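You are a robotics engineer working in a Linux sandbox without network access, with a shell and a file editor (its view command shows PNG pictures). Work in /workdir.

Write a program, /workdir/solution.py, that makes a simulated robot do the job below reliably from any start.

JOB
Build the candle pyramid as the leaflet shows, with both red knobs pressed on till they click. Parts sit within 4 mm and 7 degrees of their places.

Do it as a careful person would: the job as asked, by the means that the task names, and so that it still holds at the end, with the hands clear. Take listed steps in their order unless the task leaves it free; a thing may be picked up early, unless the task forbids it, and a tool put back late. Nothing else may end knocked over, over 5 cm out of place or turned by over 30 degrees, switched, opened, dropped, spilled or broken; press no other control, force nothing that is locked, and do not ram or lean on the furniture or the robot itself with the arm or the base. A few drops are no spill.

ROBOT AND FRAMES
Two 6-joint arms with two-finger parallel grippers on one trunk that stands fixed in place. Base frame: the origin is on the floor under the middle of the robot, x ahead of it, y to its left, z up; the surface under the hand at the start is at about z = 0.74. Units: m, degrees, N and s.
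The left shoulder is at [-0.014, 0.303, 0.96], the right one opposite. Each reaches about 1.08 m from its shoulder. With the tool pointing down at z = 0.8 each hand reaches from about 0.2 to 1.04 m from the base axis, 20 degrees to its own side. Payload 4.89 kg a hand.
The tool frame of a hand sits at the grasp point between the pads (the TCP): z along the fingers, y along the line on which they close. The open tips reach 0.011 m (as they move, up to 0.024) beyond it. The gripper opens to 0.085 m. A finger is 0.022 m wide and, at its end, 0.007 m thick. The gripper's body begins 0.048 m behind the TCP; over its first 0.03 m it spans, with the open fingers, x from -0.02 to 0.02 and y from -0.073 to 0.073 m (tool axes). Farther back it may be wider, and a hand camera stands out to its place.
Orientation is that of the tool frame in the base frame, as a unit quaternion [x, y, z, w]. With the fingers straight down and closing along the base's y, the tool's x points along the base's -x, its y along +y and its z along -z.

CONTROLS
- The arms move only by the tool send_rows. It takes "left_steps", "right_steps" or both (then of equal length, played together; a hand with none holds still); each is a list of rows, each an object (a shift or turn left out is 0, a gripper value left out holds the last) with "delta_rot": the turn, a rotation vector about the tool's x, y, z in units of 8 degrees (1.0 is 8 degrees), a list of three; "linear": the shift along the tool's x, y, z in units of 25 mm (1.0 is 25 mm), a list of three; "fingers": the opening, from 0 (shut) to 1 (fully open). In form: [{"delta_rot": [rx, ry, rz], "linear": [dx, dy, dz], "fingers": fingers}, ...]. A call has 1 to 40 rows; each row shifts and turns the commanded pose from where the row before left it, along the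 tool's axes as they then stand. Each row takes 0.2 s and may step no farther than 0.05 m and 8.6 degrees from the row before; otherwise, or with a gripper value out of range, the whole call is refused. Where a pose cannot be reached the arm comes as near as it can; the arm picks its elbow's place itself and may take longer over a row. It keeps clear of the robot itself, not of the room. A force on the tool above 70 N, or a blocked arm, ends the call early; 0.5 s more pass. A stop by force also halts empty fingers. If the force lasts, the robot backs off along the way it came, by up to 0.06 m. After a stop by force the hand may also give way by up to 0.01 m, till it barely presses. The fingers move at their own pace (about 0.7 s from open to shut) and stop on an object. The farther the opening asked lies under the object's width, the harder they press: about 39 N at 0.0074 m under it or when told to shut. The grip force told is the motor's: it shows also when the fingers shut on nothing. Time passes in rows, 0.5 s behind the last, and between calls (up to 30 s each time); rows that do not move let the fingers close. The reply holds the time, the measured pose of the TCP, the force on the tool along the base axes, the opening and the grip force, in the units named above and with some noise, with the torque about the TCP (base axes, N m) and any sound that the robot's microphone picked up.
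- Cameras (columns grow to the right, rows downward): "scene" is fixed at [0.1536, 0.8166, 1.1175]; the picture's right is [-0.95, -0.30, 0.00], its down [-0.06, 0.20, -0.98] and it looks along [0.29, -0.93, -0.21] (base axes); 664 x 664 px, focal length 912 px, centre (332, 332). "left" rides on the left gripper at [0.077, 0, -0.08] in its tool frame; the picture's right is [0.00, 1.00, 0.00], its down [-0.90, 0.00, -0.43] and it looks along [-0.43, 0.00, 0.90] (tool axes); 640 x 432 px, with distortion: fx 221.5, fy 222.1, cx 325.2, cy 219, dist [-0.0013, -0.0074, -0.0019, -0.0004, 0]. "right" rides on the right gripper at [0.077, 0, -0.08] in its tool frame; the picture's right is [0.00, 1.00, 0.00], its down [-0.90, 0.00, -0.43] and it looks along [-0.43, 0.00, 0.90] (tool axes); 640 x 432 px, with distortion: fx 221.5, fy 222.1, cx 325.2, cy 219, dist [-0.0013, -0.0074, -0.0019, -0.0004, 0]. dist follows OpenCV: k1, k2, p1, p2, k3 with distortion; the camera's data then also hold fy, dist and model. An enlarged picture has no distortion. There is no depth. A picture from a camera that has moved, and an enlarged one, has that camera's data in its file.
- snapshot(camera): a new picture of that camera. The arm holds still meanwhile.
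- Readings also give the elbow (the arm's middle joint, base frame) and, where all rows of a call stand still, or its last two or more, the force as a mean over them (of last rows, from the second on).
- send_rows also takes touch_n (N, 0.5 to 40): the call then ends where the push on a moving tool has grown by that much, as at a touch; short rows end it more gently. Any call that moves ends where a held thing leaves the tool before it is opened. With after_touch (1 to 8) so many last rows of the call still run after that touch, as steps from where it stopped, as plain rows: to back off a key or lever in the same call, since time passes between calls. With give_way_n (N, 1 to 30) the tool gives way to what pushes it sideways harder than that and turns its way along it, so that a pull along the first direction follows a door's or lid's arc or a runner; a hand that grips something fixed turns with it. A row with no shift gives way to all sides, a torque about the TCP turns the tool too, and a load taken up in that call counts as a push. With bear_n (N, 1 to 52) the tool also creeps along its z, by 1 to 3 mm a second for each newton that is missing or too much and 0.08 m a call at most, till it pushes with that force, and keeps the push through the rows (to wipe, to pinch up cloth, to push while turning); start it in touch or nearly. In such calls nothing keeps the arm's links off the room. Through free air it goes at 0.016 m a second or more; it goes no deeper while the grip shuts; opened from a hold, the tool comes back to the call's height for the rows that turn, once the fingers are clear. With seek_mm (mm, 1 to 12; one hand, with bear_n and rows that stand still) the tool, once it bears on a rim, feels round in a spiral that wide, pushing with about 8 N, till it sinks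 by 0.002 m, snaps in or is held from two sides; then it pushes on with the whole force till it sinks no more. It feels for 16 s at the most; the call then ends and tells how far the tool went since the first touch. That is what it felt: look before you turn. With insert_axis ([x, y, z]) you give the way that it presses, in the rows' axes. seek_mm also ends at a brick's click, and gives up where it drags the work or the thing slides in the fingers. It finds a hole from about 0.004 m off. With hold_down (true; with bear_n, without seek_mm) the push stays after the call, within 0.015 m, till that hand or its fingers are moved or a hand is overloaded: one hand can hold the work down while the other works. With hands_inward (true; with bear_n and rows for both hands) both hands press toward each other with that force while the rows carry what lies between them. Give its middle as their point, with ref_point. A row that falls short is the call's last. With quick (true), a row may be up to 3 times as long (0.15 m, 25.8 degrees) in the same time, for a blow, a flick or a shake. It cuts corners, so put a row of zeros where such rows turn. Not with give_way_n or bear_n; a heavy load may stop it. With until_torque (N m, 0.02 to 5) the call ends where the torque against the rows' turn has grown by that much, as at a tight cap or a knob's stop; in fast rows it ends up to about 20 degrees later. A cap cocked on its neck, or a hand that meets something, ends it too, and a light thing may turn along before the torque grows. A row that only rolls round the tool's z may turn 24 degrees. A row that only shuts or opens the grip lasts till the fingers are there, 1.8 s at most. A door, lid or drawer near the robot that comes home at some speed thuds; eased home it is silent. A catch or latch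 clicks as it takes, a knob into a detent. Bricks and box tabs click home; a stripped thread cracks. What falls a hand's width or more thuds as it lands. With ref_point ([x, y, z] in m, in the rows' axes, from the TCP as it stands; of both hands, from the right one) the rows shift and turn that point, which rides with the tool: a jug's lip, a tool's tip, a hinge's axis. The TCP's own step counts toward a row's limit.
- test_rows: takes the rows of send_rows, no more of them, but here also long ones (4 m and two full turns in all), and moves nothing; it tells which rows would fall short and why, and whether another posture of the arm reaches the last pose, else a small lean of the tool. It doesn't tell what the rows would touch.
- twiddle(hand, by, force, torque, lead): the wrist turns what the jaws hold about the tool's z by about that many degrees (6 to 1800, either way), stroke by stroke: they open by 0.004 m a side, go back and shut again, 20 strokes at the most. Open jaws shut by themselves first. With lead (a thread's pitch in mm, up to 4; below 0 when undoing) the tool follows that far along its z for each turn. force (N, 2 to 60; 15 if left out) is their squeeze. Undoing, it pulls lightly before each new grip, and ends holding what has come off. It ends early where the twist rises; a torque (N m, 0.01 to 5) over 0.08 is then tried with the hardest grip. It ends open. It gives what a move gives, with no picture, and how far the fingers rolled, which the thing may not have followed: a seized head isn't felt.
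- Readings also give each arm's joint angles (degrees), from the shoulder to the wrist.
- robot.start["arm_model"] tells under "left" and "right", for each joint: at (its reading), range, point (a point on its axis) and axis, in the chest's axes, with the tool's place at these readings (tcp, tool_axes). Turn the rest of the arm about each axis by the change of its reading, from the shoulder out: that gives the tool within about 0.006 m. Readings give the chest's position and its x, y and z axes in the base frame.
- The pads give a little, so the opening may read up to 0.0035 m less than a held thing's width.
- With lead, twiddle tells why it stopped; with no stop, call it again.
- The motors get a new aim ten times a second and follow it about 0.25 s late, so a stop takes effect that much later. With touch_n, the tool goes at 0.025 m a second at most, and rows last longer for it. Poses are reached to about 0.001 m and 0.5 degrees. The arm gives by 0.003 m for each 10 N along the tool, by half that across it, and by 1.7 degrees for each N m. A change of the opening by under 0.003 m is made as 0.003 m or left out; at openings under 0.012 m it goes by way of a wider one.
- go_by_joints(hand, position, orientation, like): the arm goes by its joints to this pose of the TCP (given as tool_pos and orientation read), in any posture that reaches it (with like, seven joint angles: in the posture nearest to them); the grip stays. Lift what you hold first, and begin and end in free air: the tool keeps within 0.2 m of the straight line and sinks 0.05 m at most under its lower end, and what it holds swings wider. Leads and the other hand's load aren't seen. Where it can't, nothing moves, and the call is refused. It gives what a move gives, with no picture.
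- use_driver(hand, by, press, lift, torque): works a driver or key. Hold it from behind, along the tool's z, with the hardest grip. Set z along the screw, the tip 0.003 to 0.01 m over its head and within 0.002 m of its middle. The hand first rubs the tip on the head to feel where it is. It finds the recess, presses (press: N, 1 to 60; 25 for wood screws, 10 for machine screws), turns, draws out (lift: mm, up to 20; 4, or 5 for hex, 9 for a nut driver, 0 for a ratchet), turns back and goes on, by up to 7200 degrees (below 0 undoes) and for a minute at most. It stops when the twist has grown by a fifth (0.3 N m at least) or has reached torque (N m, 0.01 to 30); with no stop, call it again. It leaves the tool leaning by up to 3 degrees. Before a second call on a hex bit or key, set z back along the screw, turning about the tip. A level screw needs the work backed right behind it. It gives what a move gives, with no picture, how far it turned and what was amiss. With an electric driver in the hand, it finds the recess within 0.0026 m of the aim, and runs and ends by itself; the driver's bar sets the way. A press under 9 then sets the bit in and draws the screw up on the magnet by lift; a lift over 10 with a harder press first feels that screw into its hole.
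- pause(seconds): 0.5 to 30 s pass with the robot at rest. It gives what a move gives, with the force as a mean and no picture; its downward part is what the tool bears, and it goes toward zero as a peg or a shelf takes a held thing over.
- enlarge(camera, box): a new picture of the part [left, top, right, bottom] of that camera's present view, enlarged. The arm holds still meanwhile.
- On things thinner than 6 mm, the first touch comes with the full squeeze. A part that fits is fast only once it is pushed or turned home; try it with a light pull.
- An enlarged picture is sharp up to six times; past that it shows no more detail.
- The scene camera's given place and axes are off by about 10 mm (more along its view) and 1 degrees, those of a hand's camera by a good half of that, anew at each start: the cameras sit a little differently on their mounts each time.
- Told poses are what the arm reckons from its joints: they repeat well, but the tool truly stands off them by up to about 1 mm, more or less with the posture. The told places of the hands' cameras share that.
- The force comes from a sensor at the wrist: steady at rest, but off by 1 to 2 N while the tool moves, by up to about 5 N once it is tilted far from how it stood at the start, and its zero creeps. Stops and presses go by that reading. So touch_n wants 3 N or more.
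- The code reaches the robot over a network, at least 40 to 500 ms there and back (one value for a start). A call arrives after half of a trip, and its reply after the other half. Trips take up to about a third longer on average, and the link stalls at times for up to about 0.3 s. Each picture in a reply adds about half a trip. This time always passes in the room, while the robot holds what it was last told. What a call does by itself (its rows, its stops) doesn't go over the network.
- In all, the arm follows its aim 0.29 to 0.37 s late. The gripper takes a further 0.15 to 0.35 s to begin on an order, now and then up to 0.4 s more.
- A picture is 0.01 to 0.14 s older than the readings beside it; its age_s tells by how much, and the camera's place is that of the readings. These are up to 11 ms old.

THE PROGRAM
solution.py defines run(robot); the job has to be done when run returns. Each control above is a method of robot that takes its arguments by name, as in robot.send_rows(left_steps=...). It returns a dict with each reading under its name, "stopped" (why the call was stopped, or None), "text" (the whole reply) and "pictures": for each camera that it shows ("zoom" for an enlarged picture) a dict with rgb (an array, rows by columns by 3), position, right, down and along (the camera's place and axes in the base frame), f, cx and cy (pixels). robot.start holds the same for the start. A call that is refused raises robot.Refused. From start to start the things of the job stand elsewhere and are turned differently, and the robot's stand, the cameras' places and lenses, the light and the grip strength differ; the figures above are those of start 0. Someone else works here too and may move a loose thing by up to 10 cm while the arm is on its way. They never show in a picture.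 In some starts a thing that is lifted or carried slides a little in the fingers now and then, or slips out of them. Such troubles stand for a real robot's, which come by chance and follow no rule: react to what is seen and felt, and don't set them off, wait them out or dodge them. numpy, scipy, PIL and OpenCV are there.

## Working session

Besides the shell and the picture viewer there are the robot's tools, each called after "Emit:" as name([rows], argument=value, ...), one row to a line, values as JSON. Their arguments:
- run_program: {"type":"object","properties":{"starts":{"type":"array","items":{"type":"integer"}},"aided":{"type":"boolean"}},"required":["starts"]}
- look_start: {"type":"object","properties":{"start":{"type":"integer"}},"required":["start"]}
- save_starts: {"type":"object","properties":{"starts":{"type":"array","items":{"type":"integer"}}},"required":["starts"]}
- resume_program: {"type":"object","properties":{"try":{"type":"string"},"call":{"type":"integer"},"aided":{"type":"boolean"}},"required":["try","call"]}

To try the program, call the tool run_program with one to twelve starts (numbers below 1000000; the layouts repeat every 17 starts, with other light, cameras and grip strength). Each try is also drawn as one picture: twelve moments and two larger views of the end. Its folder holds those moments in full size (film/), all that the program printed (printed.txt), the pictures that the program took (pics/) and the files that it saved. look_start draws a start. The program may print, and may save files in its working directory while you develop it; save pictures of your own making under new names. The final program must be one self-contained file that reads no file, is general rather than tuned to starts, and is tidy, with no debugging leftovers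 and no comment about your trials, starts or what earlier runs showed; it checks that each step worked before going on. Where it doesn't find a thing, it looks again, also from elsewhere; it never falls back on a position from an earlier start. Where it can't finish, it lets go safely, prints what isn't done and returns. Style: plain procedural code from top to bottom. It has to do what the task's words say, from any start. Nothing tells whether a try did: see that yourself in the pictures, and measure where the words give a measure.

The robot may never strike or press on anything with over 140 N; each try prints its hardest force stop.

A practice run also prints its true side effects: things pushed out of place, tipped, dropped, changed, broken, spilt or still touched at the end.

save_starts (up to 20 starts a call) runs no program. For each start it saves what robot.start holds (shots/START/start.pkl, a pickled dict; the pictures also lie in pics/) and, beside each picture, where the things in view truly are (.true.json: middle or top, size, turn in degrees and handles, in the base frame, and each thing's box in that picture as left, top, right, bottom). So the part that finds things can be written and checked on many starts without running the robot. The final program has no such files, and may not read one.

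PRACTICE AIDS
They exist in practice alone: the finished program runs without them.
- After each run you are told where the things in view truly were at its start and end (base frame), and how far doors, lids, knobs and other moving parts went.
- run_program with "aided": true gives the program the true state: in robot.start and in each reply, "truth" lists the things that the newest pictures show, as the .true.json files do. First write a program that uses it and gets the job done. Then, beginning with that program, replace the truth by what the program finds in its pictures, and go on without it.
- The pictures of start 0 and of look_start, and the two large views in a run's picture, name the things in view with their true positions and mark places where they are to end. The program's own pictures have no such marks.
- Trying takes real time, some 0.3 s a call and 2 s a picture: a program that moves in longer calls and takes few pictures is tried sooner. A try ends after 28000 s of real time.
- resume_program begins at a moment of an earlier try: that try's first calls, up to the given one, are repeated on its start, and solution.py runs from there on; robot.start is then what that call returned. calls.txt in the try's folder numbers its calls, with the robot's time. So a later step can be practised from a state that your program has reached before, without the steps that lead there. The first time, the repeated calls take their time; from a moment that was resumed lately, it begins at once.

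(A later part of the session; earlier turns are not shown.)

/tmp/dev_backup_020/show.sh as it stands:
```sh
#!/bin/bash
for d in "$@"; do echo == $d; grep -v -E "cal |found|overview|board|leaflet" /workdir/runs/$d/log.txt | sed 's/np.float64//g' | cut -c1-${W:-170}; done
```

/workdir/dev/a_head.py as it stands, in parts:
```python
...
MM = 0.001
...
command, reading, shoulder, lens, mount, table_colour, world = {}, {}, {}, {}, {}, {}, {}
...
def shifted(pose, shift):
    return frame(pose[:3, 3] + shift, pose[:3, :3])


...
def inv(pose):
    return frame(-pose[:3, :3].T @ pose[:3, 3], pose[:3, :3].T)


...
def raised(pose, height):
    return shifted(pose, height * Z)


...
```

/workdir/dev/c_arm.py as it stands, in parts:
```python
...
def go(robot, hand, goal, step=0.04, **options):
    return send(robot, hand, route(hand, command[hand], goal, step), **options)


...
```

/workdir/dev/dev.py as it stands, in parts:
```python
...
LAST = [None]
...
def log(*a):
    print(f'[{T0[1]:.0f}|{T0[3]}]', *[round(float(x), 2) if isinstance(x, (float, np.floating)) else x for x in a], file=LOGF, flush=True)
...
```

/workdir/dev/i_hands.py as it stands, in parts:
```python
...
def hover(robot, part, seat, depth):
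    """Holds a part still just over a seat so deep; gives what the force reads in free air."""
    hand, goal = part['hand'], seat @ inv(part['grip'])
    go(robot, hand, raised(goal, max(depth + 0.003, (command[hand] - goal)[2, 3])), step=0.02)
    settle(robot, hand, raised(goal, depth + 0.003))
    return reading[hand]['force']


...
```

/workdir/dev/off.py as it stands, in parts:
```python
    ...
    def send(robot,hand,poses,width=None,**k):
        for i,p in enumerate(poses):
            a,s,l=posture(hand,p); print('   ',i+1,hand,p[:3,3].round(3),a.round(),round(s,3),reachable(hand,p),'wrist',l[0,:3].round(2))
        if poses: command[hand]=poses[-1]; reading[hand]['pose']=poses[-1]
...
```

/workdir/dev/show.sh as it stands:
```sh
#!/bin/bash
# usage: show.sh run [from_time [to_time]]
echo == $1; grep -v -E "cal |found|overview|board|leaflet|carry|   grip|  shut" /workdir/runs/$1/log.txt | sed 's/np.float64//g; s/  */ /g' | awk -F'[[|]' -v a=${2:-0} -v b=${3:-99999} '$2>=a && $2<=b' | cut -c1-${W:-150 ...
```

```bash
cd /workdir/dev; sed -n 1,110p b_shapes.py; grep -h "lower\|pressed\|dip" ../runs/027_start{10,4,13,3,5}/log.txt | cut -c1-150 | head -70
```

```text
# ---------------------------------------------------------------- shapes

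def circle(x, y, z, radius, n=32):
    """Points and tangents of a level circle."""
    a = np.arange(n) * 2 * np.pi / n
    ring = np.column_stack([np.cos(a), np.sin(a), 0 * a])
    return np.hstack([[x, y, z] + radius * ring, ring[:, [1, 0, 2]] * [-1, 1, 0]])


def lines(corners, n=10, closed=True):
    """Points and tangents along the lines from corner to corner."""
    corners, t = np.asarray(corners, float), (np.arange(n)[:, None] + 0.5) / n
    ends = zip(corners if closed else corners[:-1], np.roll(corners, -1, 0))
    return np.vstack([np.hstack([a + (b - a) * t, np.tile(unit(b - a), (n, 1))]) for a, b in ends])


def rectangle(half_x, half_y, z):
    return [(half_x, half_y, z), (-half_x, half_y, z), (-half_x, -half_y, z), (half_x, -half_y, z)]


def regular(n, radius, z, first=0.0):
    return [radius * toward(first + 360 * k / n) + z * Z for k in range(n)]


def grid(*ranges, step=2.0):
    axes = [np.linspace(a, b, int(np.ceil((b - a) / step)) + 1) for a, b in ranges]
    return np.stack(np.meshgrid(*axes), -1).reshape(-1, len(axes))


def box_skin(half_x, half_y, low, high, step=2.0):
    points = grid((-half_x, half_x), (-half_y, half_y), (low, high), step=step)
    return points[(abs(points[:, 0]) == half_x) | (abs(points[:, 1]) == half_y) | np.isin(points[:, 2], (low, high))]


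def turned_skin(profile, step=2.0):
    corners = np.array([(0, profile[0][1]), *profile, (0, profile[-1][1])], float)
    rings = [np.linspace(a, b, int(np.linalg.norm(b - a) / step) + 2)[1:] for a, b in zip(corners, corners[1:])]
    return np.vstack([circle(0, 0, z, r, int(2 * np.pi * r / step) + 1)[:, :3] for r, z in np.vstack(rings)])


def turned_outline(profile, eye, creases=()):
    """Points and tangents of the outline that a turned shape shows to the eye, and of the creases at these heights."""
    profile = np.array([(0, profile[0][1]), *profile, (0, profile[-1][1])], float)
    along = unit(np.diff(profile, axis=0))
    normals, bearing, far = along[:, ::-1] * [1, -1], np.arctan2(eye[1], eye[0]), np.hypot(eye[0], eye[1])
    spacing = max(1.0, (profile[-1, 1] - profile[0, 1]) / 70)
    curves = []
    for i, (nr, nz) in enumerate(normals):
        (r, z), end = profile[i], profile[i + 1]
        grazing = (nr * r - nz * (eye[2] - z)) / max(nr * far, 1e-9)
        n = int(np.linalg.norm(end - profile[i]) / spacing)
        if abs(grazing) < 1 and n:
            line = profile[i] + (end - profile[i]) * (np.arange(n)[:, None] + 0.5) / n
            for a in bearing + np.arccos(grazing) * np.array([1, -1]):
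                plane = np.array([[np.cos(a), np.sin(a), 0], Z])
                curves.append(np.hstack([line @ plane, np.tile(along[i] @ plane, (n, 1))]))
        if i:
            ring = circle(0, 0, z, r, int(np.clip(6 * r / spacing, 32, 64)))
            below, above = ((ring[:, :2] @ eye[:2] / r - r) * m[0] + (eye[2] - z) * m[1] > 0 for m in normals[i - 1:i + 1])
            bulges = normals[i - 1] @ along[i] < 0
            curves.append(ring[(below != above) & bulges | (below | above) & (z in creases)])
    return unhidden(np.vstack(curves), profile, eye)


def unhidden(curves, profile, eye):
    """Those points of the curves that the turned shape does not hide from the eye."""
    profile = np.array(profile, float)
    ray = curves[:, None, :3] + unit(eye - curves[:, :3])[:, None] * np.geomspace(0.7, 120, 40)[:, None]
    radius = np.interp(ray[..., 2], profile[:, 1] + 1e-4 * np.arange(len(profile)), profile[:, 0], left=0, right=0)
    return curves[~(np.hypot(ray[..., 0], ray[..., 1]) < radius - 0.1).any(1)]


def facing(curves, eye):
    """Tells where the outer side of an anticlockwise level curve faces the eye."""
    return (np.cross(curves[:, 3:], Z) * (eye - curves[:, :3])).sum(1) > 0


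CUPS = [(51, 51), (-51, 51), (-51, -51), (51, -51)]
POSTS = [(70, 0), (-70, 0)]
NICHES = [(0, 33), (0, -33)]
PEG = [(3, 0), (4, 1.3), (4, 7)]
PROFILE = {
    'tree': PEG + [(9, 7), (9, 12), (13, 12), (13, 21), (8, 28), (11, 28), (11, 33), (5, 41), (7.5, 41), (1, 55)],
    'snowman': PEG + [(9, 7), (10, 10), (12.5, 14), (12.5, 22), (10.5, 26.3), (7.5, 29), (8.5, 30.5), (7.3, 32),
                      (8.5, 34.5), (9, 37.7), (8.1, 40.8), (6.2, 43.6), (9, 43.6), (9, 45.5), (6, 45.5), (6, 53)],
    'candle': [(5.8, 0), (7, 2.2), (7, 57), (2, 63), (0.65, 63), (0.65, 69)],
    'pillar': [(3.7, 0), (4.85, 1.8), (4.85, 10), (9, 10), (9, 21), (7.5, 25.6), (9, 31.5), (7.5, 37.5), (9, 43), (9, 75),
               (7.5, 80), (9, 85), (9, 110), (4, 110), (4, 130), (2.7, 132)],
    'spindle': [(3, 0), (4, 1.5), (4, 138.5), (3, 140)],
    'turntable': [(8.6, 0), (10, 2), (10, 11), (50.5, 11), (50.5, 19), (11, 19), (11, 38), (10, 39)],
    'knob': [(8, 0), (11.3, 4.6), (12, 12.6), (9, 18.8), (3, 21)],
    'wheel': [(14, 0), (14, 20), (9, 22), (9, 38.7), (7.7, 40)]}
CREASES = {'tree': (12,), 'snowman': (29, 32), 'knob': (18.8,)}
VANE = [(15, -3.4, 11.1), (78.2, -13.2, 4.9), (82.1, -0.3, 13.1), (78.3, 13.2, 19.9), (15, 3.4, 13.1)]
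PLATE = {'small board': (85, 115), 'large board': (135, 140)}
LEAFLET = np.array([(0, 210, 2), (0, -210, 2), (155, -210, 282), (155, 210, 282)])


def outline(kind, eye):
    """Points (mm) and tangents of the edges that a thing shows to an eye at this place in its frame."""
    if kind == 'base':
        rings = [(x, y, 1.4, 14.9, 7.6) for x, y in CUPS] + [(0, 0, 2.2, 21.9, 10.7)]
        outer, inner = (np.vstack([circle(*ring[:3], ring[k]) for ring in rings]) for k in (3, 4))
        return np.vstack([outer[~facing(outer, eye)], inner[facing(inner, eye)], lines(regular(8, 99.55, 0, 22.5), 14),
                          *[circle(x, y, 0, 5.15) for x, y in POSTS]])
    if kind in PLATE:
        return lines(rectangle(*PLATE[kind], 0), 40)
    if kind == 'leaflet':
        return lines(LEAFLET, 40)
[165|111]   lower [-0.14  0.01  0.01] [ 0.3 -0.3  1.6] True []
[214|150]   dip [-0.17  0.13  2.31] [-0.5 -0.1  0.4] False []
[268|188]   dip [-0.17  0.3   2.25] [ 0.7 -0.3  0. ] False []
[322|229]   lower [ 0.4  -0.14  3.45] [-0.9 -0.5 -1.3] True []
[338|238]    pressed 28.7 -1.05 [-3.8  1.9] []
[394|282]   lower [ 0.12 -0.13  9.14] [-0.7 -0.3  1. ] True []
[413|293]    pressed 28.6 -0.76 [-5.1  2.7] []
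[468|334]   lower [ 0.92 -0.15  5.77] [ 0.2 -0.8 -1.1] True []
[485|344]    pressed 31.7 -1.53 [-7.4 -0.1] []
[539|387]   lower [ 0.55 -0.06 -0.23] [-0.1 -1.1  3.7] False []
[595|430]   lower [-0.44  0.5   0.1 ] [ 0.  -0.3  1.6] True []
[645|471]   lower [0.15 0.08 0.05] [-0.4 -1.4  1.2] True []
[713|521]   lower [-0.48 -0.04  0.33] [-0.4 -0.6  0.4] True []
[773|575]   lower [-0.15 -0.06 -3.79] [ 0.4 -0.6 -0.7] False []
[783|581]   lower [-0.46 -0.3   0.28] [ 0.  -1.3  6.5] False []
[832|621]   lower [0.2  0.47 0.89] [ 0.  -0.1  1.7] True []
[857|641]    pressed 12.5 10.4 [-0.4 -1.1] ['heard: snap']
[901|678]   lower [0.18 0.51 0.63] [ 0.4 -0.6  1.8] True []
[926|698]    pressed 12.4 10.6 [-0.3 -0.8] ['heard: snap']
[1010|753]   lower [0.58 0.55 0.87] [-0.1 -0.3  1.1] True []
[189|102]   lower [-0.11 -0.01  0.04] [0.2 0.4 0.7] True []
[255|141]   dip [ 0.35 -0.04  3.87] [ 0.  -0.1  0.4] True []
[257|142]   dip [0.45 0.16 3.07] [-0.3 -0.5 -0.1] False []
[309|172]   lower [ 0.79  0.44 -0.31] [ 0.4 -0.2  0.6] True []
[362|207]   dip [0.25 0.56 2.72] [ 0.1 -0.4  1.5] False []
[441|254]   lower [-0.1  -0.14  0.68] [0.6 0.6 0.7] True []
[500|292]   lower [ 0.59 -0.17 -0.35] [1.  0.6 0.2] True []
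[563|333]   lower [ 0.18 -0.1  -0.26] [0.1 0.1 5.2] False []
[629|375]   lower [ 0.48 -0.31 -0.08] [0.6 0.4 0. ] True []
[813|470]   lower [ 0.19 -0.93  0.54] [ 0.7  0.4 -0.8] True []
[878|511]   lower [0.13 0.09 0.38] [ 1.2 -1.3 -1.1] True []
[962|561]   lower [ 0.13 -0.33  0.65] [ 0.6  0.7 -0.5] True []
[1034|614]   lower [ 0.5   0.39 -3.25] [ 0.3  0.4 -2. ] False []
[1046|620]   lower [ 0.56  0.44 -0.61] [0.1 0.4 0.1] True []
[1107|661]   lower [-0.05 -0.03  0.94] [0.8 0.5 0.2] True []
[1136|680]    pressed 9.7 10.6 [-0.7  0.6] ['heard: snap']
[1200|723]   lower [0.99 0.71 0.87] [ 0.1  0.4 -0.2] True []
[1228|742]    pressed 11.8 10.8 [0.  0.5] ['heard: snap']
[1317|793]   lower [ 0.15  0.02 -1.61] [0.5 0.4 1.5] False []
[205|107]   lower [ 0.25 -0.24  0.25] [0.8 0.1 0.8] True []
[272|147]   dip [-0.37 -0.22  2.3 ] [-0.2 -0.6 -0.3] False []
[198|110]   lower [ 0.95 -0.04  6.06] [-0.7 -0.7  0.5] True []
[262|151]   dip [-0.65  0.47  1.73] [0.4 0.2 0.8] False []
[327|192]   dip [0.15 0.26 2.77] [-0.6  0.4  0. ] False []
[390|230]   lower [-0.05  0.86  8.09] [-1.2 -0.7  0.9] True []
[414|242]    pressed 22.2 -3.91 [-2.9 -2.9] []
[483|286]   lower [-0.8   0.07  7.66] [-0.4 -0.2 -0.2] True []
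[506|298]    pressed 23.1 -4.24 [-1.8 -1.2] []
[576|343]   lower [0.07 0.29 9.5 ] [-0.5 -0.2  1. ] True []
[601|356]    pressed 26.0 -4.5 [-5. -2.] []
[670|400]   lower [ 0.74  0.22 -0.93] [-1.8 -1.1  3.6] False []
[739|443]   lower [ 0.13  0.08 -0.31] [-0.7 -1.3  6.6] False []
[804|486]   lower [-0.31 -0.49  0.38] [ 0.  -0.4  0.4] True []
[162|109]   lower [0.26 0.35 0.22] [ 0.4 -0.4  0.8] True []
[211|147]   dip [-1.14  0.3   2.22] [-0.1  0.2 -0.1] False []
[272|194]   dip [ 0.06 -0.3   2.28] [-0.2  0.4  3. ] False []
[283|202]   dip [ 0.32 -0.14  2.47] [1.3 0.8 0.5] False []
[335|243]   lower [-0.31  0.94 10.37] [ 0.  -0.1  1.1] True []
[356|255]    pressed 23.5 -3.23 [ 0.  -0.3] []
[412|297]   lower [-0.28 -0.18  8.21] [ 0.3 -0.4 -1.7] True []
[430|307]    pressed 28.3 -0.19 [-2.9  1.3] []
[486|348]   lower [ 0.55 -0.04  0.06] [-1.2  0.1  6.6] False []
[537|389]   lower [0.05 0.07 0.47] [-0.2 -0.5  2. ] True []
[592|430]   lower [-0.49 -0.49  0.55] [-0.6  0.1  6.7] False []
[642|468]   lower [ 0.3   0.5  -0.17] [-0.3 -0.6  0.8] True []
[830|592]   dip [0.47 0.12 3.5 ] [0.3 0.3 0.8] True []
[831|593]   dip [0.65 0.21 3.21] [0.1 0.5 2.6] False []
[843|601]   dip [-0.03  0.39  2.69] [-0.1 -0.4  3.4] False []
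[853|609]   dip [0.16 0.01 7.53] [ 0.2 -0.7  1.5] True []
[856|611]   dip [0.36 0.31 7.43] [-0.1 -0.6  1. ] True []
```

```bash
cd /workdir/dev; ls ../runs/027_start5/state*.pkl; cat resume.sh build.sh; ls -t *.py | head -20; W=140 ./show.sh ../runs/027_start5 272 360
```

```text
../runs/027_start5/state117.pkl
../runs/027_start5/state161.pkl
../runs/027_start5/state210.pkl
../runs/027_start5/state266.pkl
../runs/027_start5/state318.pkl
../runs/027_start5/state358.pkl
../runs/027_start5/state397.pkl
../runs/027_start5/state440.pkl
../runs/027_start5/state476.pkl
../runs/027_start5/state561.pkl
../runs/027_start5/state694.pkl
../runs/027_start5/state731.pkl
../runs/027_start5/state750.pkl
../runs/027_start5/state79.pkl
../runs/027_start5/state801.pkl
../runs/027_start5/state847.pkl
#!/bin/bash
# usage: resume.sh run call
cd /workdir/dev
python3 -c "
import base64;print('RESUME =',repr(base64.b64encode(open('/workdir/runs/$1/state$2.pkl','rb').read()).decode()))" > /tmp/resume.py
./build.sh /tmp/resume.py $3
#!/bin/bash
cd /workdir/dev
cat [a-k]_*.py dev.py $@ > ../solution.py
python3 -m py_compile ../solution.py && wc -l ../solution.py
dev.py
t42.py
g_start.py
e_find.py
t41.py
f_plan.py
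t40.py
j_build.py
i_hands.py
h_work.py
off.py
c_arm.py
d_see.py
a_head.py
t33.py
t32.py
t31.py
t30.py
t29.py
t28.py
== ../runs/027_start5
[272|194] dip [ 0.06 -0.3 2.28] [-0.2 0.4 3. ] False []
[283|202] dip [ 0.32 -0.14 2.47] [1.3 0.8 0.5] False []
[290|210] inspect tree [48, 49] share 0.83 moved [ 0.34 -0.54 0.39] at [0.61 0.19 0.76] tilt 0.41
[290|210] seated tree True 0.77 0.39 0.41 False
[290|210] candle (51, 51, -11) left ('slant', (0.0), 'firm', (11.0), 'cost', (0.15)) 
[301|217] inspect candle [50, 51] share 0.76 moved [-0.34 1.13 -0.12] at [0.47 0.31 0.75] tilt 0.1
[301|217] candle (51, 51, -11) left ('slant', (0.0), 'firm', (11.0), 'cost', (0.01)) 
[324|234] base [52, 53] share 0.9 moved [-0.06 0.17 0.47] -0.06 0.03
[335|243] lower [-0.31 0.94 10.37] [ 0. -0.1 1.1] True []
[356|255] pressed 23.5 -3.23 [ 0. -0.3] []
```

```bash
cd /workdir/dev; cat > /tmp/exp.py <<'EOF'

def truth_of(name):
    return [t for t in LAST[0].get('truth', []) if name in t['name']]
def wrench(hand):
    return np.array(LAST[0][hand + '_contact_force']), np.array(LAST[0][hand + '_ft_torque'])
def insert(robot, part, seat, depth):
    hand = part['hand']
    np.set_printoptions(precision=3)
    for off in ((0, 0), (1.3, 0), (0, 1.3), (-1.3, 0), (0, -1.3), (2.2, 0), (-1.6, 1.6), (0, -3)):
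        aim = shifted(seat, np.r_[off, 0] * MM)
        hover(robot, part, aim, depth)
        send(robot, hand, [], rest=3); f0, t0 = wrench(hand)
        send(robot, hand, [], rest=3); f1, t1 = wrench(hand)
        touched = go(robot, hand, raised(aim @ inv(part['grip']), 0.003), step=0.0008, rest=2, touch_n=3.5)
        fa, ta = wrench(hand)
        send(robot, hand, [], rest=3); f, t = wrench(hand)
        F, T = f - f1, t - t1
        tcp = reading[hand]['pose'][:3, 3]
        rz = part['pose'][2, 3] + 0.001 - tcp[2]
        r = np.array([(rz * F[0] - T[1]) / F[2], (T[0] + rz * F[1]) / F[2]]) + tcp[:2] - part['pose'][:2, 3]
        log(off, touched, 'at', (part['pose'] - seat)[:3, 3] / MM, 'noise', f0 - f1, t0 - t1, 'stop', fa - f1, 'F', F, 'T', T, 'contact', r / MM)
        log('      ', [(t['name'], np.round(t['centre'], 4).tolist()) for t in LAST[0].get('truth', []) if any(k in t['name'] for k in ('base', 'tree', 'snow'))], LAST[0]['text'][:0])
        go(robot, hand, raised(command[hand], 0.004), step=0.001)
    log(LAST[0]['text'])
    raise SystemExit
EOF
./resume.sh 027_start5 210 /tmp/exp.py
```

```text
1865 ../solution.py
```

Emit:
resume_program(try="027_start5", call=210, aided=true)

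```text
start 5: the program ran to its end; ended at 440 s after 100 calls; force stops 0; side effects: pyramid candle1 is still touched; picture: runs/033_start5/film.png
truly, at the start (base frame, m): pyramid base middle [0.63, 0.21, 0.751], turned -50.0 degrees; thin candle middle [0.422, 0.365, 0.778], turned -49.0 degrees; thin candle middle [0.468, 0.312, 0.778], turned -49.0 degrees; thin candle middle [0.464, 0.402, 0.778], turned -49.0 degrees; thin candle middle [0.51, 0.349, 0.778], turned -49.0 degrees; turned pillar middle [0.49, 0.458, 0.814], turned -49.0 degrees; turned pillar middle [0.57, 0.368, 0.814], turned -49.0 degrees; wooden tree middle [0.345, 0.252, 0.752], turned 146.0 degrees; wooden snowman middle [0.489, 0.189, 0.751], turned 82.0 degrees; thin spindle middle [0.53, 0.413, 0.817], turned -49.0 degrees; white turntable middle [0.761, 0.01, 0.767], turned -38.0 degrees; green beam middle [0.741, -0.08, 0.764], turned -38.0 degrees; vane wheel middle [0.907, 0.007, 0.778], turned -38.0 degrees; round knob middle [0.875, -0.117, 0.768], turned -163.0 degrees; round knob middle [0.855, -0.172, 0.768], turned 86.0 degrees; green t-shirt middle [0.614, 0.558, 0.775], its own corners (two of the hem, then the upper outer ends) [[0.56, 0.473, 0.742], [0.634, 0.527, 0.741], [0.715, 0.558, 0.741], [0.521, 0.602, 0.741]], the middle of its top edge [0.655, 0.654, 0.748], 22% lying open
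truly, at the end (base frame, m): pyramid base middle [0.629, 0.211, 0.751], turned -49.0 degrees; thin candle middle [0.422, 0.365, 0.778], turned -49.0 degrees; thin candle middle [0.702, 0.202, 0.797], turned -54.0 degrees; thin candle middle [0.464, 0.402, 0.778], turned -49.0 degrees; thin candle middle [0.51, 0.349, 0.778], turned -49.0 degrees; turned pillar middle [0.49, 0.458, 0.814], turned -49.0 degrees; turned pillar middle [0.57, 0.368, 0.814], turned -49.0 degrees; wooden tree middle [0.477, 0.152, 0.752], turned -101.0 degrees; wooden snowman middle [0.821, 0.329, 0.751], turned -170.0 degrees; thin spindle middle [0.53, 0.413, 0.817], turned -49.0 degrees; white turntable middle [0.629, 0.211, 0.771], turned -45.0 degrees; green beam middle [0.741, -0.08, 0.764], turned -38.0 degrees; vane wheel middle [0.907, 0.007, 0.778], turned -38.0 degrees; round knob middle [0.875, -0.117, 0.768], turned -163.0 degrees; round knob middle [0.855, -0.172, 0.768], turned 86.0 degrees; large peg board middle [0.837, -0.006, 0.749], turned -38.0 degrees
```

```bash
cd /workdir/dev; cut -c1-330 ../runs/033_start5/log.txt | tail -45
```

```text
[290|210] candle (51, 51, -11) left ('slant', np.float64(0.0), 'firm', np.float64(11.0), 'cost', np.float64(0.15)) 
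[301|217]   inspect candle [50, 51] share 0.7 moved [-0.4   1.53 -0.11] at [0.47 0.31 0.75] tilt 0.1
[301|217] candle (51, 51, -11) left ('slant', np.float64(0.0), 'firm', np.float64(11.0), 'cost', np.float64(0.01)) 
[311|223]   shut 14.0 [-0.1  0.   0.6] [0.13 0.15 0.07]
[313|224]    carry [[0.47, 0.31, 0.85], [0.47, 0.31, 0.85], [0.71, 0.28, 0.85], [0.7, 0.2, 0.85], [0.7, 0.2, 0.84]]
[321|232]   base [52, 53] share 0.88 moved [ 0.23 -0.05 -0.05] -0.12 0.01
[323|235]    grip 54 0.71 0.79
[323|235]   grip 54 share 0.79 shift [1.   0.02 0.05] foot [ 0.19 -0.54  0.06] turn [-0.28  0.59  0.  ]
[333|241] (0, 0) True at [-0.119 -0.076  9.006] noise [ 0.2  0.2 -0.1] [-0.05  0.03 -0.01] stop [0.5 0.  0.4] F [ 0.4  0.1 -0.2] T [-0.04  0.07  0.01] contact [460.69 228.55]
[333|241]        [('pyramid base', [0.63, 0.21, 0.751]), ('wooden tree', [0.606, 0.187, 0.791]), ('wooden snowman', [0.654, 0.233, 0.791])] 
[349|251] (1.3, 0) True at [ 1.747 -0.887 10.212] noise [ 0.  -0.1 -0.1] [ 0.   -0.04 -0.01] stop [-0.6  0.1  2.6] F [-0.8  0.1  1.9] T [-0.01 -0.02  0.01] contact [33.462 -6.997]
[349|251]        [('pyramid base', [0.632, 0.21, 0.751]), ('wooden tree', [0.477, 0.152, 0.752]), ('wooden snowman', [0.679, 0.223, 0.79])] 
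[364|261] (0, 1.3) True at [ 0.637  0.874 10.809] noise [-0.2  0.1  0.1] [-0.01 -0.02  0.01] stop [1.1 0.3 1.1] F [0.7 0.2 0.3] T [-0.07  0.01  0.  ] contact [-164.165 -269.644]
[364|261]        [('pyramid base', [0.632, 0.21, 0.751]), ('wooden tree', [0.477, 0.152, 0.752]), ('wooden snowman', [0.676, 0.226, 0.788])] 
[379|271] (-1.3, 0) True at [-1.163  0.374 12.109] noise [ 0.  -0.1  0. ] [ 0.02 -0.01 -0.01] stop [-0.3  0.1  0.5] F [ 0.1 -0.2  0.4] T [0.01 0.   0.01] contact [-14.745  53.698]
[379|271]        [('pyramid base', [0.632, 0.21, 0.751]), ('wooden tree', [0.477, 0.152, 0.752]), ('wooden snowman', [0.674, 0.225, 0.782])] 
[394|281] (0, -1.3) True at [ 0.337 -1.526 11.009] noise [ 0.2  0.2 -0.1] [-0.02  0.03  0.  ] stop [0.3 0.1 0.2] F [-0.4  0.1  0.2] T [-0.01 -0.04  0.03] contact [310.628 -77.023]
[394|281]        [('pyramid base', [0.632, 0.21, 0.751]), ('wooden tree', [0.477, 0.152, 0.752]), ('wooden snowman', [0.674, 0.225, 0.782])] 
[408|289] (2.2, 0) True at [ 2.337 -0.126  9.209] noise [0.1 0.1 0.1] [0.   0.02 0.  ] stop [ 0.4 -0.8  0.7] F [ 0.2 -0.6 -0.2] T [0.06 0.05 0.02] contact [ 304.907 -466.327]
[408|289]        [('pyramid base', [0.632, 0.21, 0.751]), ('wooden tree', [0.477, 0.152, 0.752]), ('wooden snowman', [0.674, 0.225, 0.782])] 
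[423|299] (-1.6, 1.6) True at [-0.92   1.323 10.602] noise [ 0.2  0.2 -0.3] [-0.04  0.01  0.  ] stop [ 0.1 -0.2  2.4] F [-0.1 -0.4  2.2] T [ 0.06 -0.03 -0.01] contact [15.611 37.994]
[423|299]        [('pyramid base', [0.629, 0.211, 0.751]), ('wooden tree', [0.477, 0.152, 0.752]), ('wooden snowman', [0.671, 0.227, 0.782])] 
[438|309] (0, -3) True at [ 0.225 -2.935 12.202] noise [ 0.2  0.3 -0.2] [-0.05  0.02  0.01] stop [-0.1 -0.2  0.9] F [-0.2 -0.2  0.2] T [ 0.04 -0.02  0.01] contact [155.326 256.375]
[438|309]        [('pyramid base', [0.629, 0.211, 0.751]), ('wooden tree', [0.477, 0.152, 0.752]), ('wooden snowman', [0.821, 0.329, 0.751])] 
[440|310] time: 440.0
left_tool_pos: [0.7017, 0.2013, 0.822]
left_orientation: [0.423, 0.906, 0.0, 0.002]
left_contact_force: [-0.3, 0.1, 0.1]
left_ft_torque: [-0.02, -0.03, -0.03]
left_gripper_width: 0.014
left_gripper_force: 24.9
left_joint angles: [7.4, 36.4, 0.0, 91.1, 127.7, 89.9, -42.6]
left_elbow: [0.309, 0.381, 1.3021]
right_tool_pos: [0.3762, -0.5174, 0.9797]
right_orientation: [0.149, 0.989, -0.003, 0.0]
right_contact_force: [-0.7, -1.0, 0.4]
right_ft_torque: [0.13, -0.06, 0.01]
right_gripper_width: 0.0605
right_gripper_force: 0.0
right_joint angles: [-40.8, -23.3, 0.0, 132.5, 109.3, 90.2, -23.7]
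right_elbow: [-0.0629, -0.3051, 1.3501]
left joints allow a turn about the tool's z of: [130.0, -210.0]
chest position: [0.0002, -0.0001, 0.96]
chest axes: [[1.0, 0.0, 0.0], [0.0, 1.0, 0.0], [0.0, 0.0, 1.0]]
[440|310] real 202.24
```

```bash
cd /workdir/dev; cat > /tmp/common.py <<'EOF'

SEEN = {}
def changes():
    out = []
    for t in LAST[0].get('truth', []):
        for k in ('base', 'tree', 'snow', 'turnt'):
            if k in t['name']:
                c = np.round(np.array(t['centre']) * 1000).astype(int).tolist()
                if SEEN.get(k) != c: out.append((k, c))
                SEEN[k] = c
    return out or ''
def tell(tag, part, seat, idle):
    hand = part['hand']
    log(tag, np.round((part['pose'] - seat)[:3, 3] / MM, 1), np.round(reading[hand]['force'] - idle, 1), changes())
EOF
cat /tmp/common.py > /tmp/exp.py; cat >> /tmp/exp.py <<'EOF'
def insert(robot, part, seat, depth):
    hand = part['hand']
    for off in ((0, 0), (1.8, -0.8), (-0.5, 0.5)):
        aim = shifted(seat, np.r_[off, 0] * MM)
        idle = hover(robot, part, aim, depth - 0.002)
        tell(off, part, seat, idle)
        for _ in range(16):
            go(robot, hand, raised(command[hand], -0.0007), step=0.0004, rest=2)
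            tell('  down', part, seat, idle)
            if reading[hand]['force'][2] - idle[2] > 7: break
        while (part['pose'] - seat)[2, 3] < depth + 0.0005:
            go(robot, hand, raised(command[hand], 0.001), step=0.0004, rest=2)
            tell('  up', part, seat, idle)
    raise SystemExit
EOF
./resume.sh 027_start5 210 /tmp/exp.py
```

```text
1868 ../solution.py
```

Emit:
resume_program(try="027_start5", call=210, aided=true)

```text
start 5: the program ran to its end; ended at 478 s after 123 calls; force stops 0; side effects: pyramid candle1 is still touched; picture: runs/034_start5/film.png
truly, at the start (base frame, m): pyramid base middle [0.63, 0.21, 0.751], turned -50.0 degrees; thin candle middle [0.422, 0.365, 0.778], turned -49.0 degrees; thin candle middle [0.468, 0.312, 0.778], turned -49.0 degrees; thin candle middle [0.464, 0.402, 0.778], turned -49.0 degrees; thin candle middle [0.51, 0.349, 0.778], turned -49.0 degrees; turned pillar middle [0.49, 0.458, 0.814], turned -49.0 degrees; turned pillar middle [0.57, 0.368, 0.814], turned -49.0 degrees; wooden tree middle [0.345, 0.252, 0.752], turned 146.0 degrees; wooden snowman middle [0.489, 0.189, 0.751], turned 82.0 degrees; thin spindle middle [0.53, 0.413, 0.817], turned -49.0 degrees; white turntable middle [0.761, 0.01, 0.767], turned -38.0 degrees; green beam middle [0.741, -0.08, 0.764], turned -38.0 degrees; vane wheel middle [0.907, 0.007, 0.778], turned -38.0 degrees; round knob middle [0.875, -0.117, 0.768], turned -163.0 degrees; round knob middle [0.855, -0.172, 0.768], turned 86.0 degrees; green t-shirt middle [0.614, 0.558, 0.775], its own corners (two of the hem, then the upper outer ends) [[0.56, 0.473, 0.742], [0.634, 0.527, 0.741], [0.715, 0.558, 0.741], [0.521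, 0.602, 0.741]], the middle of its top edge [0.655, 0.654, 0.748], 22% lying open
truly, at the end (base frame, m): pyramid base middle [0.63, 0.21, 0.754], turned -50.0 degrees; thin candle middle [0.422, 0.365, 0.778], turned -49.0 degrees; thin candle middle [0.701, 0.204, 0.793], turned -55.0 degrees; thin candle middle [0.464, 0.402, 0.778], turned -49.0 degrees; thin candle middle [0.51, 0.349, 0.778], turned -49.0 degrees; turned pillar middle [0.49, 0.458, 0.814], turned -49.0 degrees; turned pillar middle [0.57, 0.368, 0.814], turned -49.0 degrees; wooden tree middle [0.716, 0.134, 0.752], turned 103.0 degrees; wooden snowman middle [0.649, 0.229, 0.797], turned 35.0 degrees; thin spindle middle [0.53, 0.413, 0.817], turned -49.0 degrees; white turntable middle [0.629, 0.21, 0.775], turned -47.0 degrees; green beam middle [0.741, -0.08, 0.764], turned -38.0 degrees; vane wheel middle [0.907, 0.007, 0.778], turned -38.0 degrees; round knob middle [0.875, -0.117, 0.768], turned -163.0 degrees; round knob middle [0.855, -0.172, 0.768], turned 86.0 degrees; large peg board middle [0.837, -0.006, 0.749], turned -38.0 degrees
```

```bash
cd /workdir/dev; cut -d' ' -f2- ../runs/034_start5/log.txt | tr -s ' ' | cut -c1-200 | tail -n +6
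```

```text
 base [52, 53] share 0.85 moved [ 0.21 0.05 -0.04] -0.13 0.02
 grip 54 0.84 0.82
 grip 54 share 0.84 shift [ 0.09 -0.04 0.04] foot [ 0.29 -0.2 0.05] turn [ 0.19 -0.32 0. ]
(0, 0) [-0.1 0.6 13.8] [0. 0. 0.] [('base', [630, 210, 751]), ('tree', [606, 187, 791]), ('snow', [654, 233, 791]), ('turnt', [630, 210, 771])]
 down [ 1. 0.9 12.6] [-0.1 -0.2 -0.2] 
 down [ 1.1 0.8 11.8] [ 0.1 -0.1 0.3] 
 down [ 1.1 0.8 11.9] [0. 0.1 0. ] 
 down [ 0.3 0.4 10.9] [-0.1 -0.2 0. ] 
 down [ 0.2 0.5 10.9] [-0.2 0. -0.1] 
 down [ 0.1 0.4 10.3] [ 0. -0.4 1.1] 
 down [ 0. 0.3 10.3] [-1.1 0. 2.9] 
 down [ 0. 0.3 10.3] [-0.9 -0.3 2.9] 
 down [-0. 0.3 10.2] [-1. 0. 4.9] [('tree', [606, 187, 792]), ('snow', [654, 233, 790])]
 down [0.2 0. 8.3] [-0.8 -0.5 4.6] [('snow', [654, 233, 791])]
 down [0.2 0. 8.3] [-0.7 -0.5 4.3] 
 down [0.3 0. 7.8] [-2.6 -0.5 4.3] [('snow', [654, 233, 790])]
 down [ 0.5 -0. 7.3] [-1.1 -0.1 3.9] [('snow', [654, 233, 791])]
 down [ 0.2 -0. 6.7] [-1. 0.1 3.9] 
 down [ 0.5 -0.1 6.1] [-0.9 0.3 4. ] 
 down [ 0.4 -0. 5.5] [-0.7 0.3 4. ] 
 up [ 0.4 -0. 5.4] [-0.9 0.3 4.1] 
 up [ 0.4 -0.1 5.4] [-2.9 -0.5 1.1] [('tree', [606, 187, 791])]
 up [0.3 0. 5.7] [-0.9 0. -2. ] [('tree', [605, 187, 792]), ('turnt', [630, 210, 772])]
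 up [ 0. -0.4 6.1] [-1. 0.2 -2.1] 
 up [0.5 0.1 7.5] [ 0.2 0.5 -1.6] [('base', [631, 210, 752]), ('tree', [601, 183, 793]), ('snow', [654, 232, 792])]
 up [ 0.1 -0.1 8.3] [-0.1 0.1 -1.8] [('tree', [600, 182, 793]), ('snow', [653, 232, 793]), ('turnt', [630, 210, 773])]
 up [0.1 0. 8.8] [ 0. 0. -2.2] [('base', [630, 210, 752]), ('turnt', [629, 210, 773])]
 up [ 0.9 0.5 10. ] [-0.1 -0.3 -2.2] [('base', [631, 210, 753]), ('tree', [601, 182, 794]), ('snow', [654, 232, 794]), ('turnt', [630, 210, 773])]
 up [ 0.6 0.4 11.3] [-0.6 -0.2 -2.6] [('tree', [600, 183, 794]), ('snow', [653, 232, 794]), ('turnt', [630, 210, 774])]
 up [ 0.5 0.4 11.7] [-0.2 -0.7 -2.6] [('base', [631, 210, 754]), ('snow', [653, 232, 795])]
 up [ 0.4 0.2 13.1] [-0.1 -0.3 -2.7] [('tree', [600, 183, 795]), ('turnt', [630, 210, 775])]
(1.8, -0.8) [ 1.3 -0.2 13.1] [0. 0. 0.] [('base', [632, 210, 754]), ('tree', [601, 182, 795]), ('snow', [654, 231, 795]), ('turnt', [631, 209, 775])]
 down [ 1.3 -0.2 13. ] [-0.2 0. 0. ] 
 down [ 1.7 -1. 12.3] [ 0.3 -0.3 0.4] [('base', [632, 209, 754])]
 down [ 1.7 -1. 12.3] [ 0.6 -0.2 0.3] 
 down [ 1.7 -1.2 11.6] [ 0.5 -0.1 0. ] [('base', [632, 209, 753])]
 down [ 1.9 -1.1 10.9] [0.6 0. 0.6] 
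 down [ 2. -1.2 10.4] [ 0.5 -0.1 0.1] 
 down [ 2. -1.2 9.9] [ 0.3 -0.1 0.3] [('base', [632, 209, 752])]
 down [ 2. -1.1 9.2] [0.5 0.3 0.6] [('base', [633, 209, 752])]
 down [ 1.7 -1.2 8.7] [0.5 0.3 0.5] [('base', [632, 209, 752])]
 down [ 1.8 -1. 8.1] [0.4 0.2 0.7] 
 down [ 1.9 -0.9 7.6] [0.3 0.3 0.9] [('base', [632, 209, 751])]
 down [ 2. -1.2 7.1] [0.5 0.4 0.1] [('tree', [667, 134, 772]), ('snow', [653, 228, 793]), ('turnt', [632, 210, 772])]
 down [ 1.7 -1.5 7.1] [2.6 0.4 1.8] [('tree', [716, 134, 752]), ('turnt', [632, 210, 771])]
 down [ 1.7 -1.5 7. ] [0.6 0.6 4.7] 
 down [ 1.7 -1.5 7. ] [0.5 0.4 4.6] 
 down [ 1.7 -1.6 6.6] [0.1 0.6 6. ] 
 up [ 1.9 -1.5 6.3] [ 1. -2. 4.5] 
 up [ 1.8 -1.4 6.3] [ 0.5 -0.3 2.3] 
 up [ 1.8 -1.4 6.6] [-0.2 0.3 0. ] [('turnt', [632, 210, 772])]
 up [ 1.8 -1.3 7.4] [-0.5 0.2 0. ] [('snow', [653, 228, 794])]
 up [ 1.5 -1.4 8.2] [-0.3 0. 0.4] [('base', [632, 209, 752]), ('snow', [652, 227, 794]), ('turnt', [632, 209, 772])]
 up [ 1.5 -1.3 9.7] [-0.6 0.2 0. ] [('snow', [652, 227, 795]), ('turnt', [631, 209, 773])]
 up [ 1.5 -1.3 9.7] [-0.8 0.2 0.1] 
 up [ 1.5 -1.4 11.2] [-0.6 0.1 -0.5] [('base', [632, 209, 753]), ('snow', [651, 227, 796])]
 up [ 1.2 -1.5 11.9] [-0.3 0.6 -0.6] [('base', [632, 209, 754]), ('snow', [651, 227, 797]), ('turnt', [631, 209, 774])]
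 up [ 1.3 -1.5 11.9] [-0.6 0.4 -0.5] 
 up [ 1.1 -1.4 13.3] [-0.6 0. -0.6] [('turnt', [631, 209, 775])]
(-0.5, 0.5) [ 0. 0.8 13.9] [0. 0. 0.] [('base', [630, 210, 754]), ('snow', [649, 229, 797]), ('turnt', [629, 211, 775])]
 down [-0.2 0.6 13.2] [ 0.2 0. -0.1] [('turnt', [629, 210, 774])]
 down [-0.2 0.5 12.4] [ 0.6 0.2 -0.1] [('base', [630, 210, 753]), ('snow', [649, 229, 796]), ('turnt', [630, 210, 774])]
 down [-0.1 0.4 11.8] [0.2 0.2 0.4] [('snow', [650, 228, 796]), ('turnt', [630, 210, 773])]
 down [ 0.2 0.5 11.1] [0.2 0. 0.4] [('snow', [650, 228, 795])]
 down [ 0.2 0.5 11.1] [ 0.3 -0.3 0.1] 
 down [ 0.1 0.4 10. ] [0.1 0.2 0.8] [('base', [630, 210, 752])]
 down [-0.1 0.4 9.5] [0.3 0.5 0.6] [('snow', [651, 229, 794]), ('turnt', [630, 210, 772])]
 down [-0. 0.4 9. ] [0.7 0.5 0.8] [('turnt', [630, 211, 772])]
 down [-0.3 0.3 8.3] [2.4 0.3 1.1] [('base', [630, 210, 751]), ('snow', [651, 229, 793]), ('turnt', [630, 210, 772])]
 down [-0.2 0.2 7.9] [1. 0.4 0.9] [('turnt', [630, 211, 772])]
 down [-0.2 0.1 7.8] [0.3 0.2 2.2] [('turnt', [630, 211, 771])]
 down [-0.3 0.3 7.8] [-0.3 0.1 5.2] 
 down [-0.3 0.3 7.8] [0. 0.5 5.1] 
 down [-0.1 0.1 7.4] [0. 0.4 6.6] 
 down [-0.2 0.4 6.8] [-0.2 0.5 6.6] 
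 down [-0.2 0.3 6.4] [-0.2 0.5 6.9] 
 up [-0.2 0.3 6.3] [0.1 0.5 5.5] 
 up [-0.1 0.1 6.3] [0.3 0. 2.8] 
 up [-0.2 0.3 6.7] [-0.2 -0.1 0.8] [('turnt', [630, 211, 772])]
 up [-0.2 0.3 7.4] [-0.1 0.1 0.6] [('turnt', [630, 210, 772])]
 up [-0.4 0.3 8.5] [ 0. -0.1 0.6] [('base', [630, 210, 752]), ('snow', [650, 228, 794])]
 up [-0.5 0.2 9.2] [-0.3 0. 0.8] [('snow', [650, 228, 795]), ('turnt', [629, 210, 773])]
 up [-0.6 0.2 10. ] [0.3 0.4 0.2] 
 up [-0.7 0.3 11.3] [-0.4 0.3 0. ] [('base', [630, 210, 753]), ('snow', [649, 228, 796])]
 up [-1. 0.3 12.3] [-0.4 0.3 0.1] [('base', [630, 210, 754]), ('turnt', [629, 210, 774])]
 up [-0.9 0.3 12.3] [-0.6 0.4 0. ] 
 up [-1.1 0.3 13.5] [-0.6 0.6 -0.1] [('snow', [649, 229, 797]), ('turnt', [629, 210, 775])]
real 235.47
```

```bash
cd /workdir/runs; ls -d 02[89]* 03[0-2]*; for d in 031* 032*; do echo == $d; cut -d' ' -f2- $d/log.txt | tr -s ' ' | cut -c1-130 | tail -n 42; done
```

```text
028_start5
029_start5
030_start5
031_start5
032_start5
== 031_start5
-y [-0.3 -0.6 -1.3] [-0.3 -0.6 -1.3] [-0.14 -0.08 -0.13]
-y [-0.3 -0.2 -1.3] [-0.3 -0.2 -1.3] [-0.14 -0.08 -0.13]
-y [-0.3 0.2 -1.3] [-0.3 0.2 -1.3] [-0.14 -0.08 -0.13]
-y [ 0.1 -0.6 -1.3] [ 0.1 -0.6 -1.3] [-0.14 -0.08 -0.13]
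10 [1. 0. 0.] [-0.3 -0.3 -1.1] [-0.3 -0.3 -1.1] [-0.14 -0.08 -0.13]
10 [-1. -0. -0.] [-0.1 -0.4 -1.3] [-0.13 -0.37 -1.3 ] [-0.14 -0.08 -0.13]
10 [0. 1. 0.] [-0.2 -1. -1.5] [-0.17 -1. -1.6 ] [-0.14 -0.08 -0.13]
10 [-0. -1. -0.] [-0.1 -0.8 -1.6] [-0.1 -0.7 -1.5] [-0.14 -0.08 -0.13]
10 [0. 0. 1.] [ 0. -0.7 -1.2] [ 0. -0.7 -1.3] [-0.14 -0.08 -0.13]
10 [-0. -0. -1.] [-0.1 -0.6 -1.6] [ 0. -0.6 -1.5] [-0.14 -0.08 -0.13]
there [-0.3 0.2 -1.2] [-0.3 -0.23 -1.27] [-0.14 -0.21 -0.25]
down [-0.5 -0.4 -1.2] [-0.5 -0.4 -1.1] [-0.14 -0.21 -0.25]
down [-0.5 -0.5 -1.7] [-0.5 -0.5 -1.7] [-0.14 -0.21 -0.25]
down [-0.6 -0.5 -2. ] [-0.6 -0.5 -1.9] [-0.14 -0.21 -0.25]
down touch [-0.4 -0.4 -1.7] [-0.4 -0.4 -1.6] [-0.14 -0.21 -0.25]
down touch [-0.1 -0.5 -1.9] [-0.1 -0.5 -1.83] [-0.14 -0.21 -0.25]
+x [-0.4 -0.5 -1.8] [-0.4 -0.5 -1.83] [-0.14 -0.21 -0.25]
+x [-0.7 -0.5 -1.8] [-0.7 -0.5 -1.8] [-0.14 -0.21 -0.25]
+x [-0.1 -0.2 -2.1] [-0.2 -0.2 -2.1] [-0.14 -0.21 -0.25]
+x [-0.4 -0.2 -2.1] [-0.43 -0.2 -2.1 ] [-0.14 -0.21 -0.25]
+x [-0.8 -0.2 -2.1] [-0.8 -0.2 -2.1] [-0.14 -0.21 -0.25]
+x [-1. -0.2 -2.1] [-1.03 -0.2 -2.1 ] [-0.14 -0.21 -0.25]
-x [-0.8 -0.2 -2.1] [-0.8 -0.2 -2.07] [-0.14 -0.21 -0.25]
-x [-0.4 -0.2 -2.1] [-0.4 -0.2 -2.07] [-0.14 -0.21 -0.25]
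-x [-0.2 -0.2 -2.1] [-0.2 -0.2 -2.1] [-0.14 -0.21 -0.25]
-x [-0.7 -0.7 -2.1] [-0.7 -0.6 -2.1] [-0.14 -0.21 -0.25]
-x [-0.4 -0.7 -2.1] [-0.4 -0.7 -2.1] [-0.14 -0.21 -0.25]
-x [-0.1 -0.6 -2.1] [-0.1 -0.67 -2.1 ] [-0.14 -0.21 -0.25]
+y [-0.3 -0.4 -2.1] [-0.3 -0.4 -2.1] [-0.14 -0.21 -0.25]
+y [-0.3 -0.8 -2.1] [-0.3 -0.8 -2.1] [-0.14 -0.21 -0.25]
+y [-0.6 0. -2.1] [-0.6 0. -2.13] [-0.14 -0.21 -0.25]
+y [-0.6 -0.4 -2.1] [-0.6 -0.4 -2.1] [-0.14 -0.21 -0.25]
-y [-0.6 0. -2.2] [-0.6 0. -2.1] [-0.14 -0.21 -0.25]
-y [-0.6 0.4 -2.1] [-0.6 0.4 -2.1] [-0.14 -0.21 -0.25]
-y [-0.4 -0.4 -2.1] [-0.4 -0.4 -2.1] [-0.14 -0.21 -0.25]
-y [-0.4 0. -2.1] [-0.4 0. -2.1] [-0.14 -0.21 -0.25]
10 [1. 0. 0.] [-0.4 -0.2 -2.1] [-0.4 -0.2 -2. ] [-0.14 -0.21 -0.25]
10 [-1. -0. -0.] [-0.3 -0.1 -2.7] [-0.3 -0.1 -2.73] [-0.14 -0.21 -0.25]
10 [0. 1. 0.] [-0.6 -0.7 -2.6] [-0.6 -0.7 -2.63] [-0.14 -0.21 -0.25]
10 [-0. -1. -0.] [-0.3 -0.1 -2.6] [-0.3 -0.1 -2.6] [-0.14 -0.21 -0.25]
10 [0. 0. 1.] [-0.5 -0.1 -2.4] [-0.5 -0.1 -2.5] [-0.14 -0.21 -0.25]
10 [-0. -0. -1.] [-0.4 -0.1 -2.2] [-0.4 -0.1 -2.2] [-0.14 -0.21 -0.25]
== 032_start5
there [-0.3 -0.2 -0.1] [-1.5 -0.2 -0.4] [-0.24 -0.16 -0.46]
down [-0.2 -0.3 -0.3] [-1.8 -0.5 -0.4] [-0.25 -0.2 -0.49]
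down [ 0. -0.1 -1. ] [-1.7 -0.6 -1.1] [-0.24 -0.2 -0.49]
down [-0.1 -0.5 -0.4] [-1.7 -0.6 -0.5] [-0.25 -0.21 -0.48]
down [ 0. -0.3 -0.7] [-1.6 -0.8 -1.1] [-0.25 -0.2 -0.49]
down [-0.1 -0.6 -1.2] [-1.6 -0.7 -1.5] [-0.25 -0.22 -0.5 ]
down [ 0.2 -0.6 -1.9] [-1.2 -0.9 -2.2] [-0.25 -0.18 -0.49]
down touch [-0.4 0.4 -1.1] [-1.8 0.1 -1.3] [-0.25 -0.19 -0.47]
down touch [-0.3 0.2 -1.1] [-1.8 -0.1 -1. ] [-0.26 -0.2 -0.48]
down touch [-0.1 0.2 -0.6] [-1.7 -0.2 -0.7] [-0.25 -0.2 -0.49]
down touch [-0.1 0.1 -0.7] [-1.6 -0.4 -0.8] [-0.25 -0.19 -0.48]
+x [-0.4 0.1 -0.6] [-1.9 -0.4 -0.8] [-0.25 -0.2 -0.48]
+x [ 0.2 -0.1 -0.5] [-1.4 -0.7 -0.7] [-0.25 -0.21 -0.49]
+x [-0.1 -0.1 -0.5] [-1.7 -0.7 -0.7] [-0.25 -0.21 -0.49]
+x [-0.4 -0.1 -0.5] [-2. -0.7 -0.7] [-0.25 -0.21 -0.49]
+x [ 0.3 -0.1 -0.7] [-1.3 -0.4 -0.9] [-0.25 -0.2 -0.48]
+x [ 0. -0.1 -0.6] [-1.6 -0.4 -0.9] [-0.25 -0.2 -0.48]
+y [ 0. -0.4 -0.6] [-1.6 -0.7 -0.9] [-0.25 -0.2 -0.48]
+y [ 0. -0.7 -0.6] [-1.6 -1. -0.9] [-0.25 -0.2 -0.48]
+y [ 0. -1. -0.6] [-1.6 -1.3 -0.9] [-0.25 -0.2 -0.49]
+y [ 0.4 -0.5 -0.7] [-1.1 -1.1 -0.9] [-0.26 -0.21 -0.48]
+y [ 0.4 -0.8 -0.7] [-1. -1.4 -0.9] [-0.26 -0.2 -0.48]
+y [ 0. -0.1 -0.5] [-1.1 -0.5 -0.6] [-0.25 -0.22 -0.5 ]
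-x hop [ 0.2 -0.2 -0.2] [-1. -0.5 -0.4] [-0.25 -0.21 -0.5 ]
-x hop [ 0.4 -0.2 -0.8] [-0.7 -0.5 -0.9] [-0.26 -0.21 -0.5 ]
-x hop [ 0.7 -0.2 -0.5] [-0.5 -0.5 -0.6] [-0.26 -0.21 -0.5 ]
-x hop [ 0.2 -0.5 -0.5] [-1.1 -1. -0.8] [-0.26 -0.18 -0.49]
-x hop [ 0.4 -0.5 -0.6] [-0.9 -1. -0.8] [-0.26 -0.18 -0.49]
-x hop [ 0.7 -0.6 -0.3] [-0.7 -1. -0.5] [-0.26 -0.18 -0.49]
up [ 0.3 -0.5 -0.6] [-1.1 -1. -0.8] [-0.26 -0.19 -0.5 ]
up [ 0.3 -0.7 -0.6] [-1.3 -0.8 -0.9] [-0.26 -0.22 -0.48]
up [ 0.4 -0.5 -0.8] [-1. -1.2 -0.8] [-0.26 -0.19 -0.48]
up [ 0.3 -0.6 -0.6] [-1.1 -0.9 -0.8] [-0.25 -0.2 -0.47]
up [ 0.3 -0.5 -0.2] [-1.4 -0.9 -0.5] [-0.25 -0.21 -0.49]
up [ 0.1 -0.6 -0.5] [-1.3 -1. -0.6] [-0.25 -0.2 -0.49]
down1 [ 0.2 -0.6 -0.3] [-1.4 -0.8 -0.5] [-0.25 -0.18 -0.47]
down1 [ 0.1 -0.6 -0.4] [-1.4 -1.2 -0.6] [-0.24 -0.19 -0.49]
down1 [ 0.1 -0.7 -0.5] [-1.5 -0.8 -0.5] [-0.24 -0.2 -0.48]
down1 [ 0.1 -0.8 -0.8] [-1.2 -1. -0.8] [-0.23 -0.19 -0.47]
```

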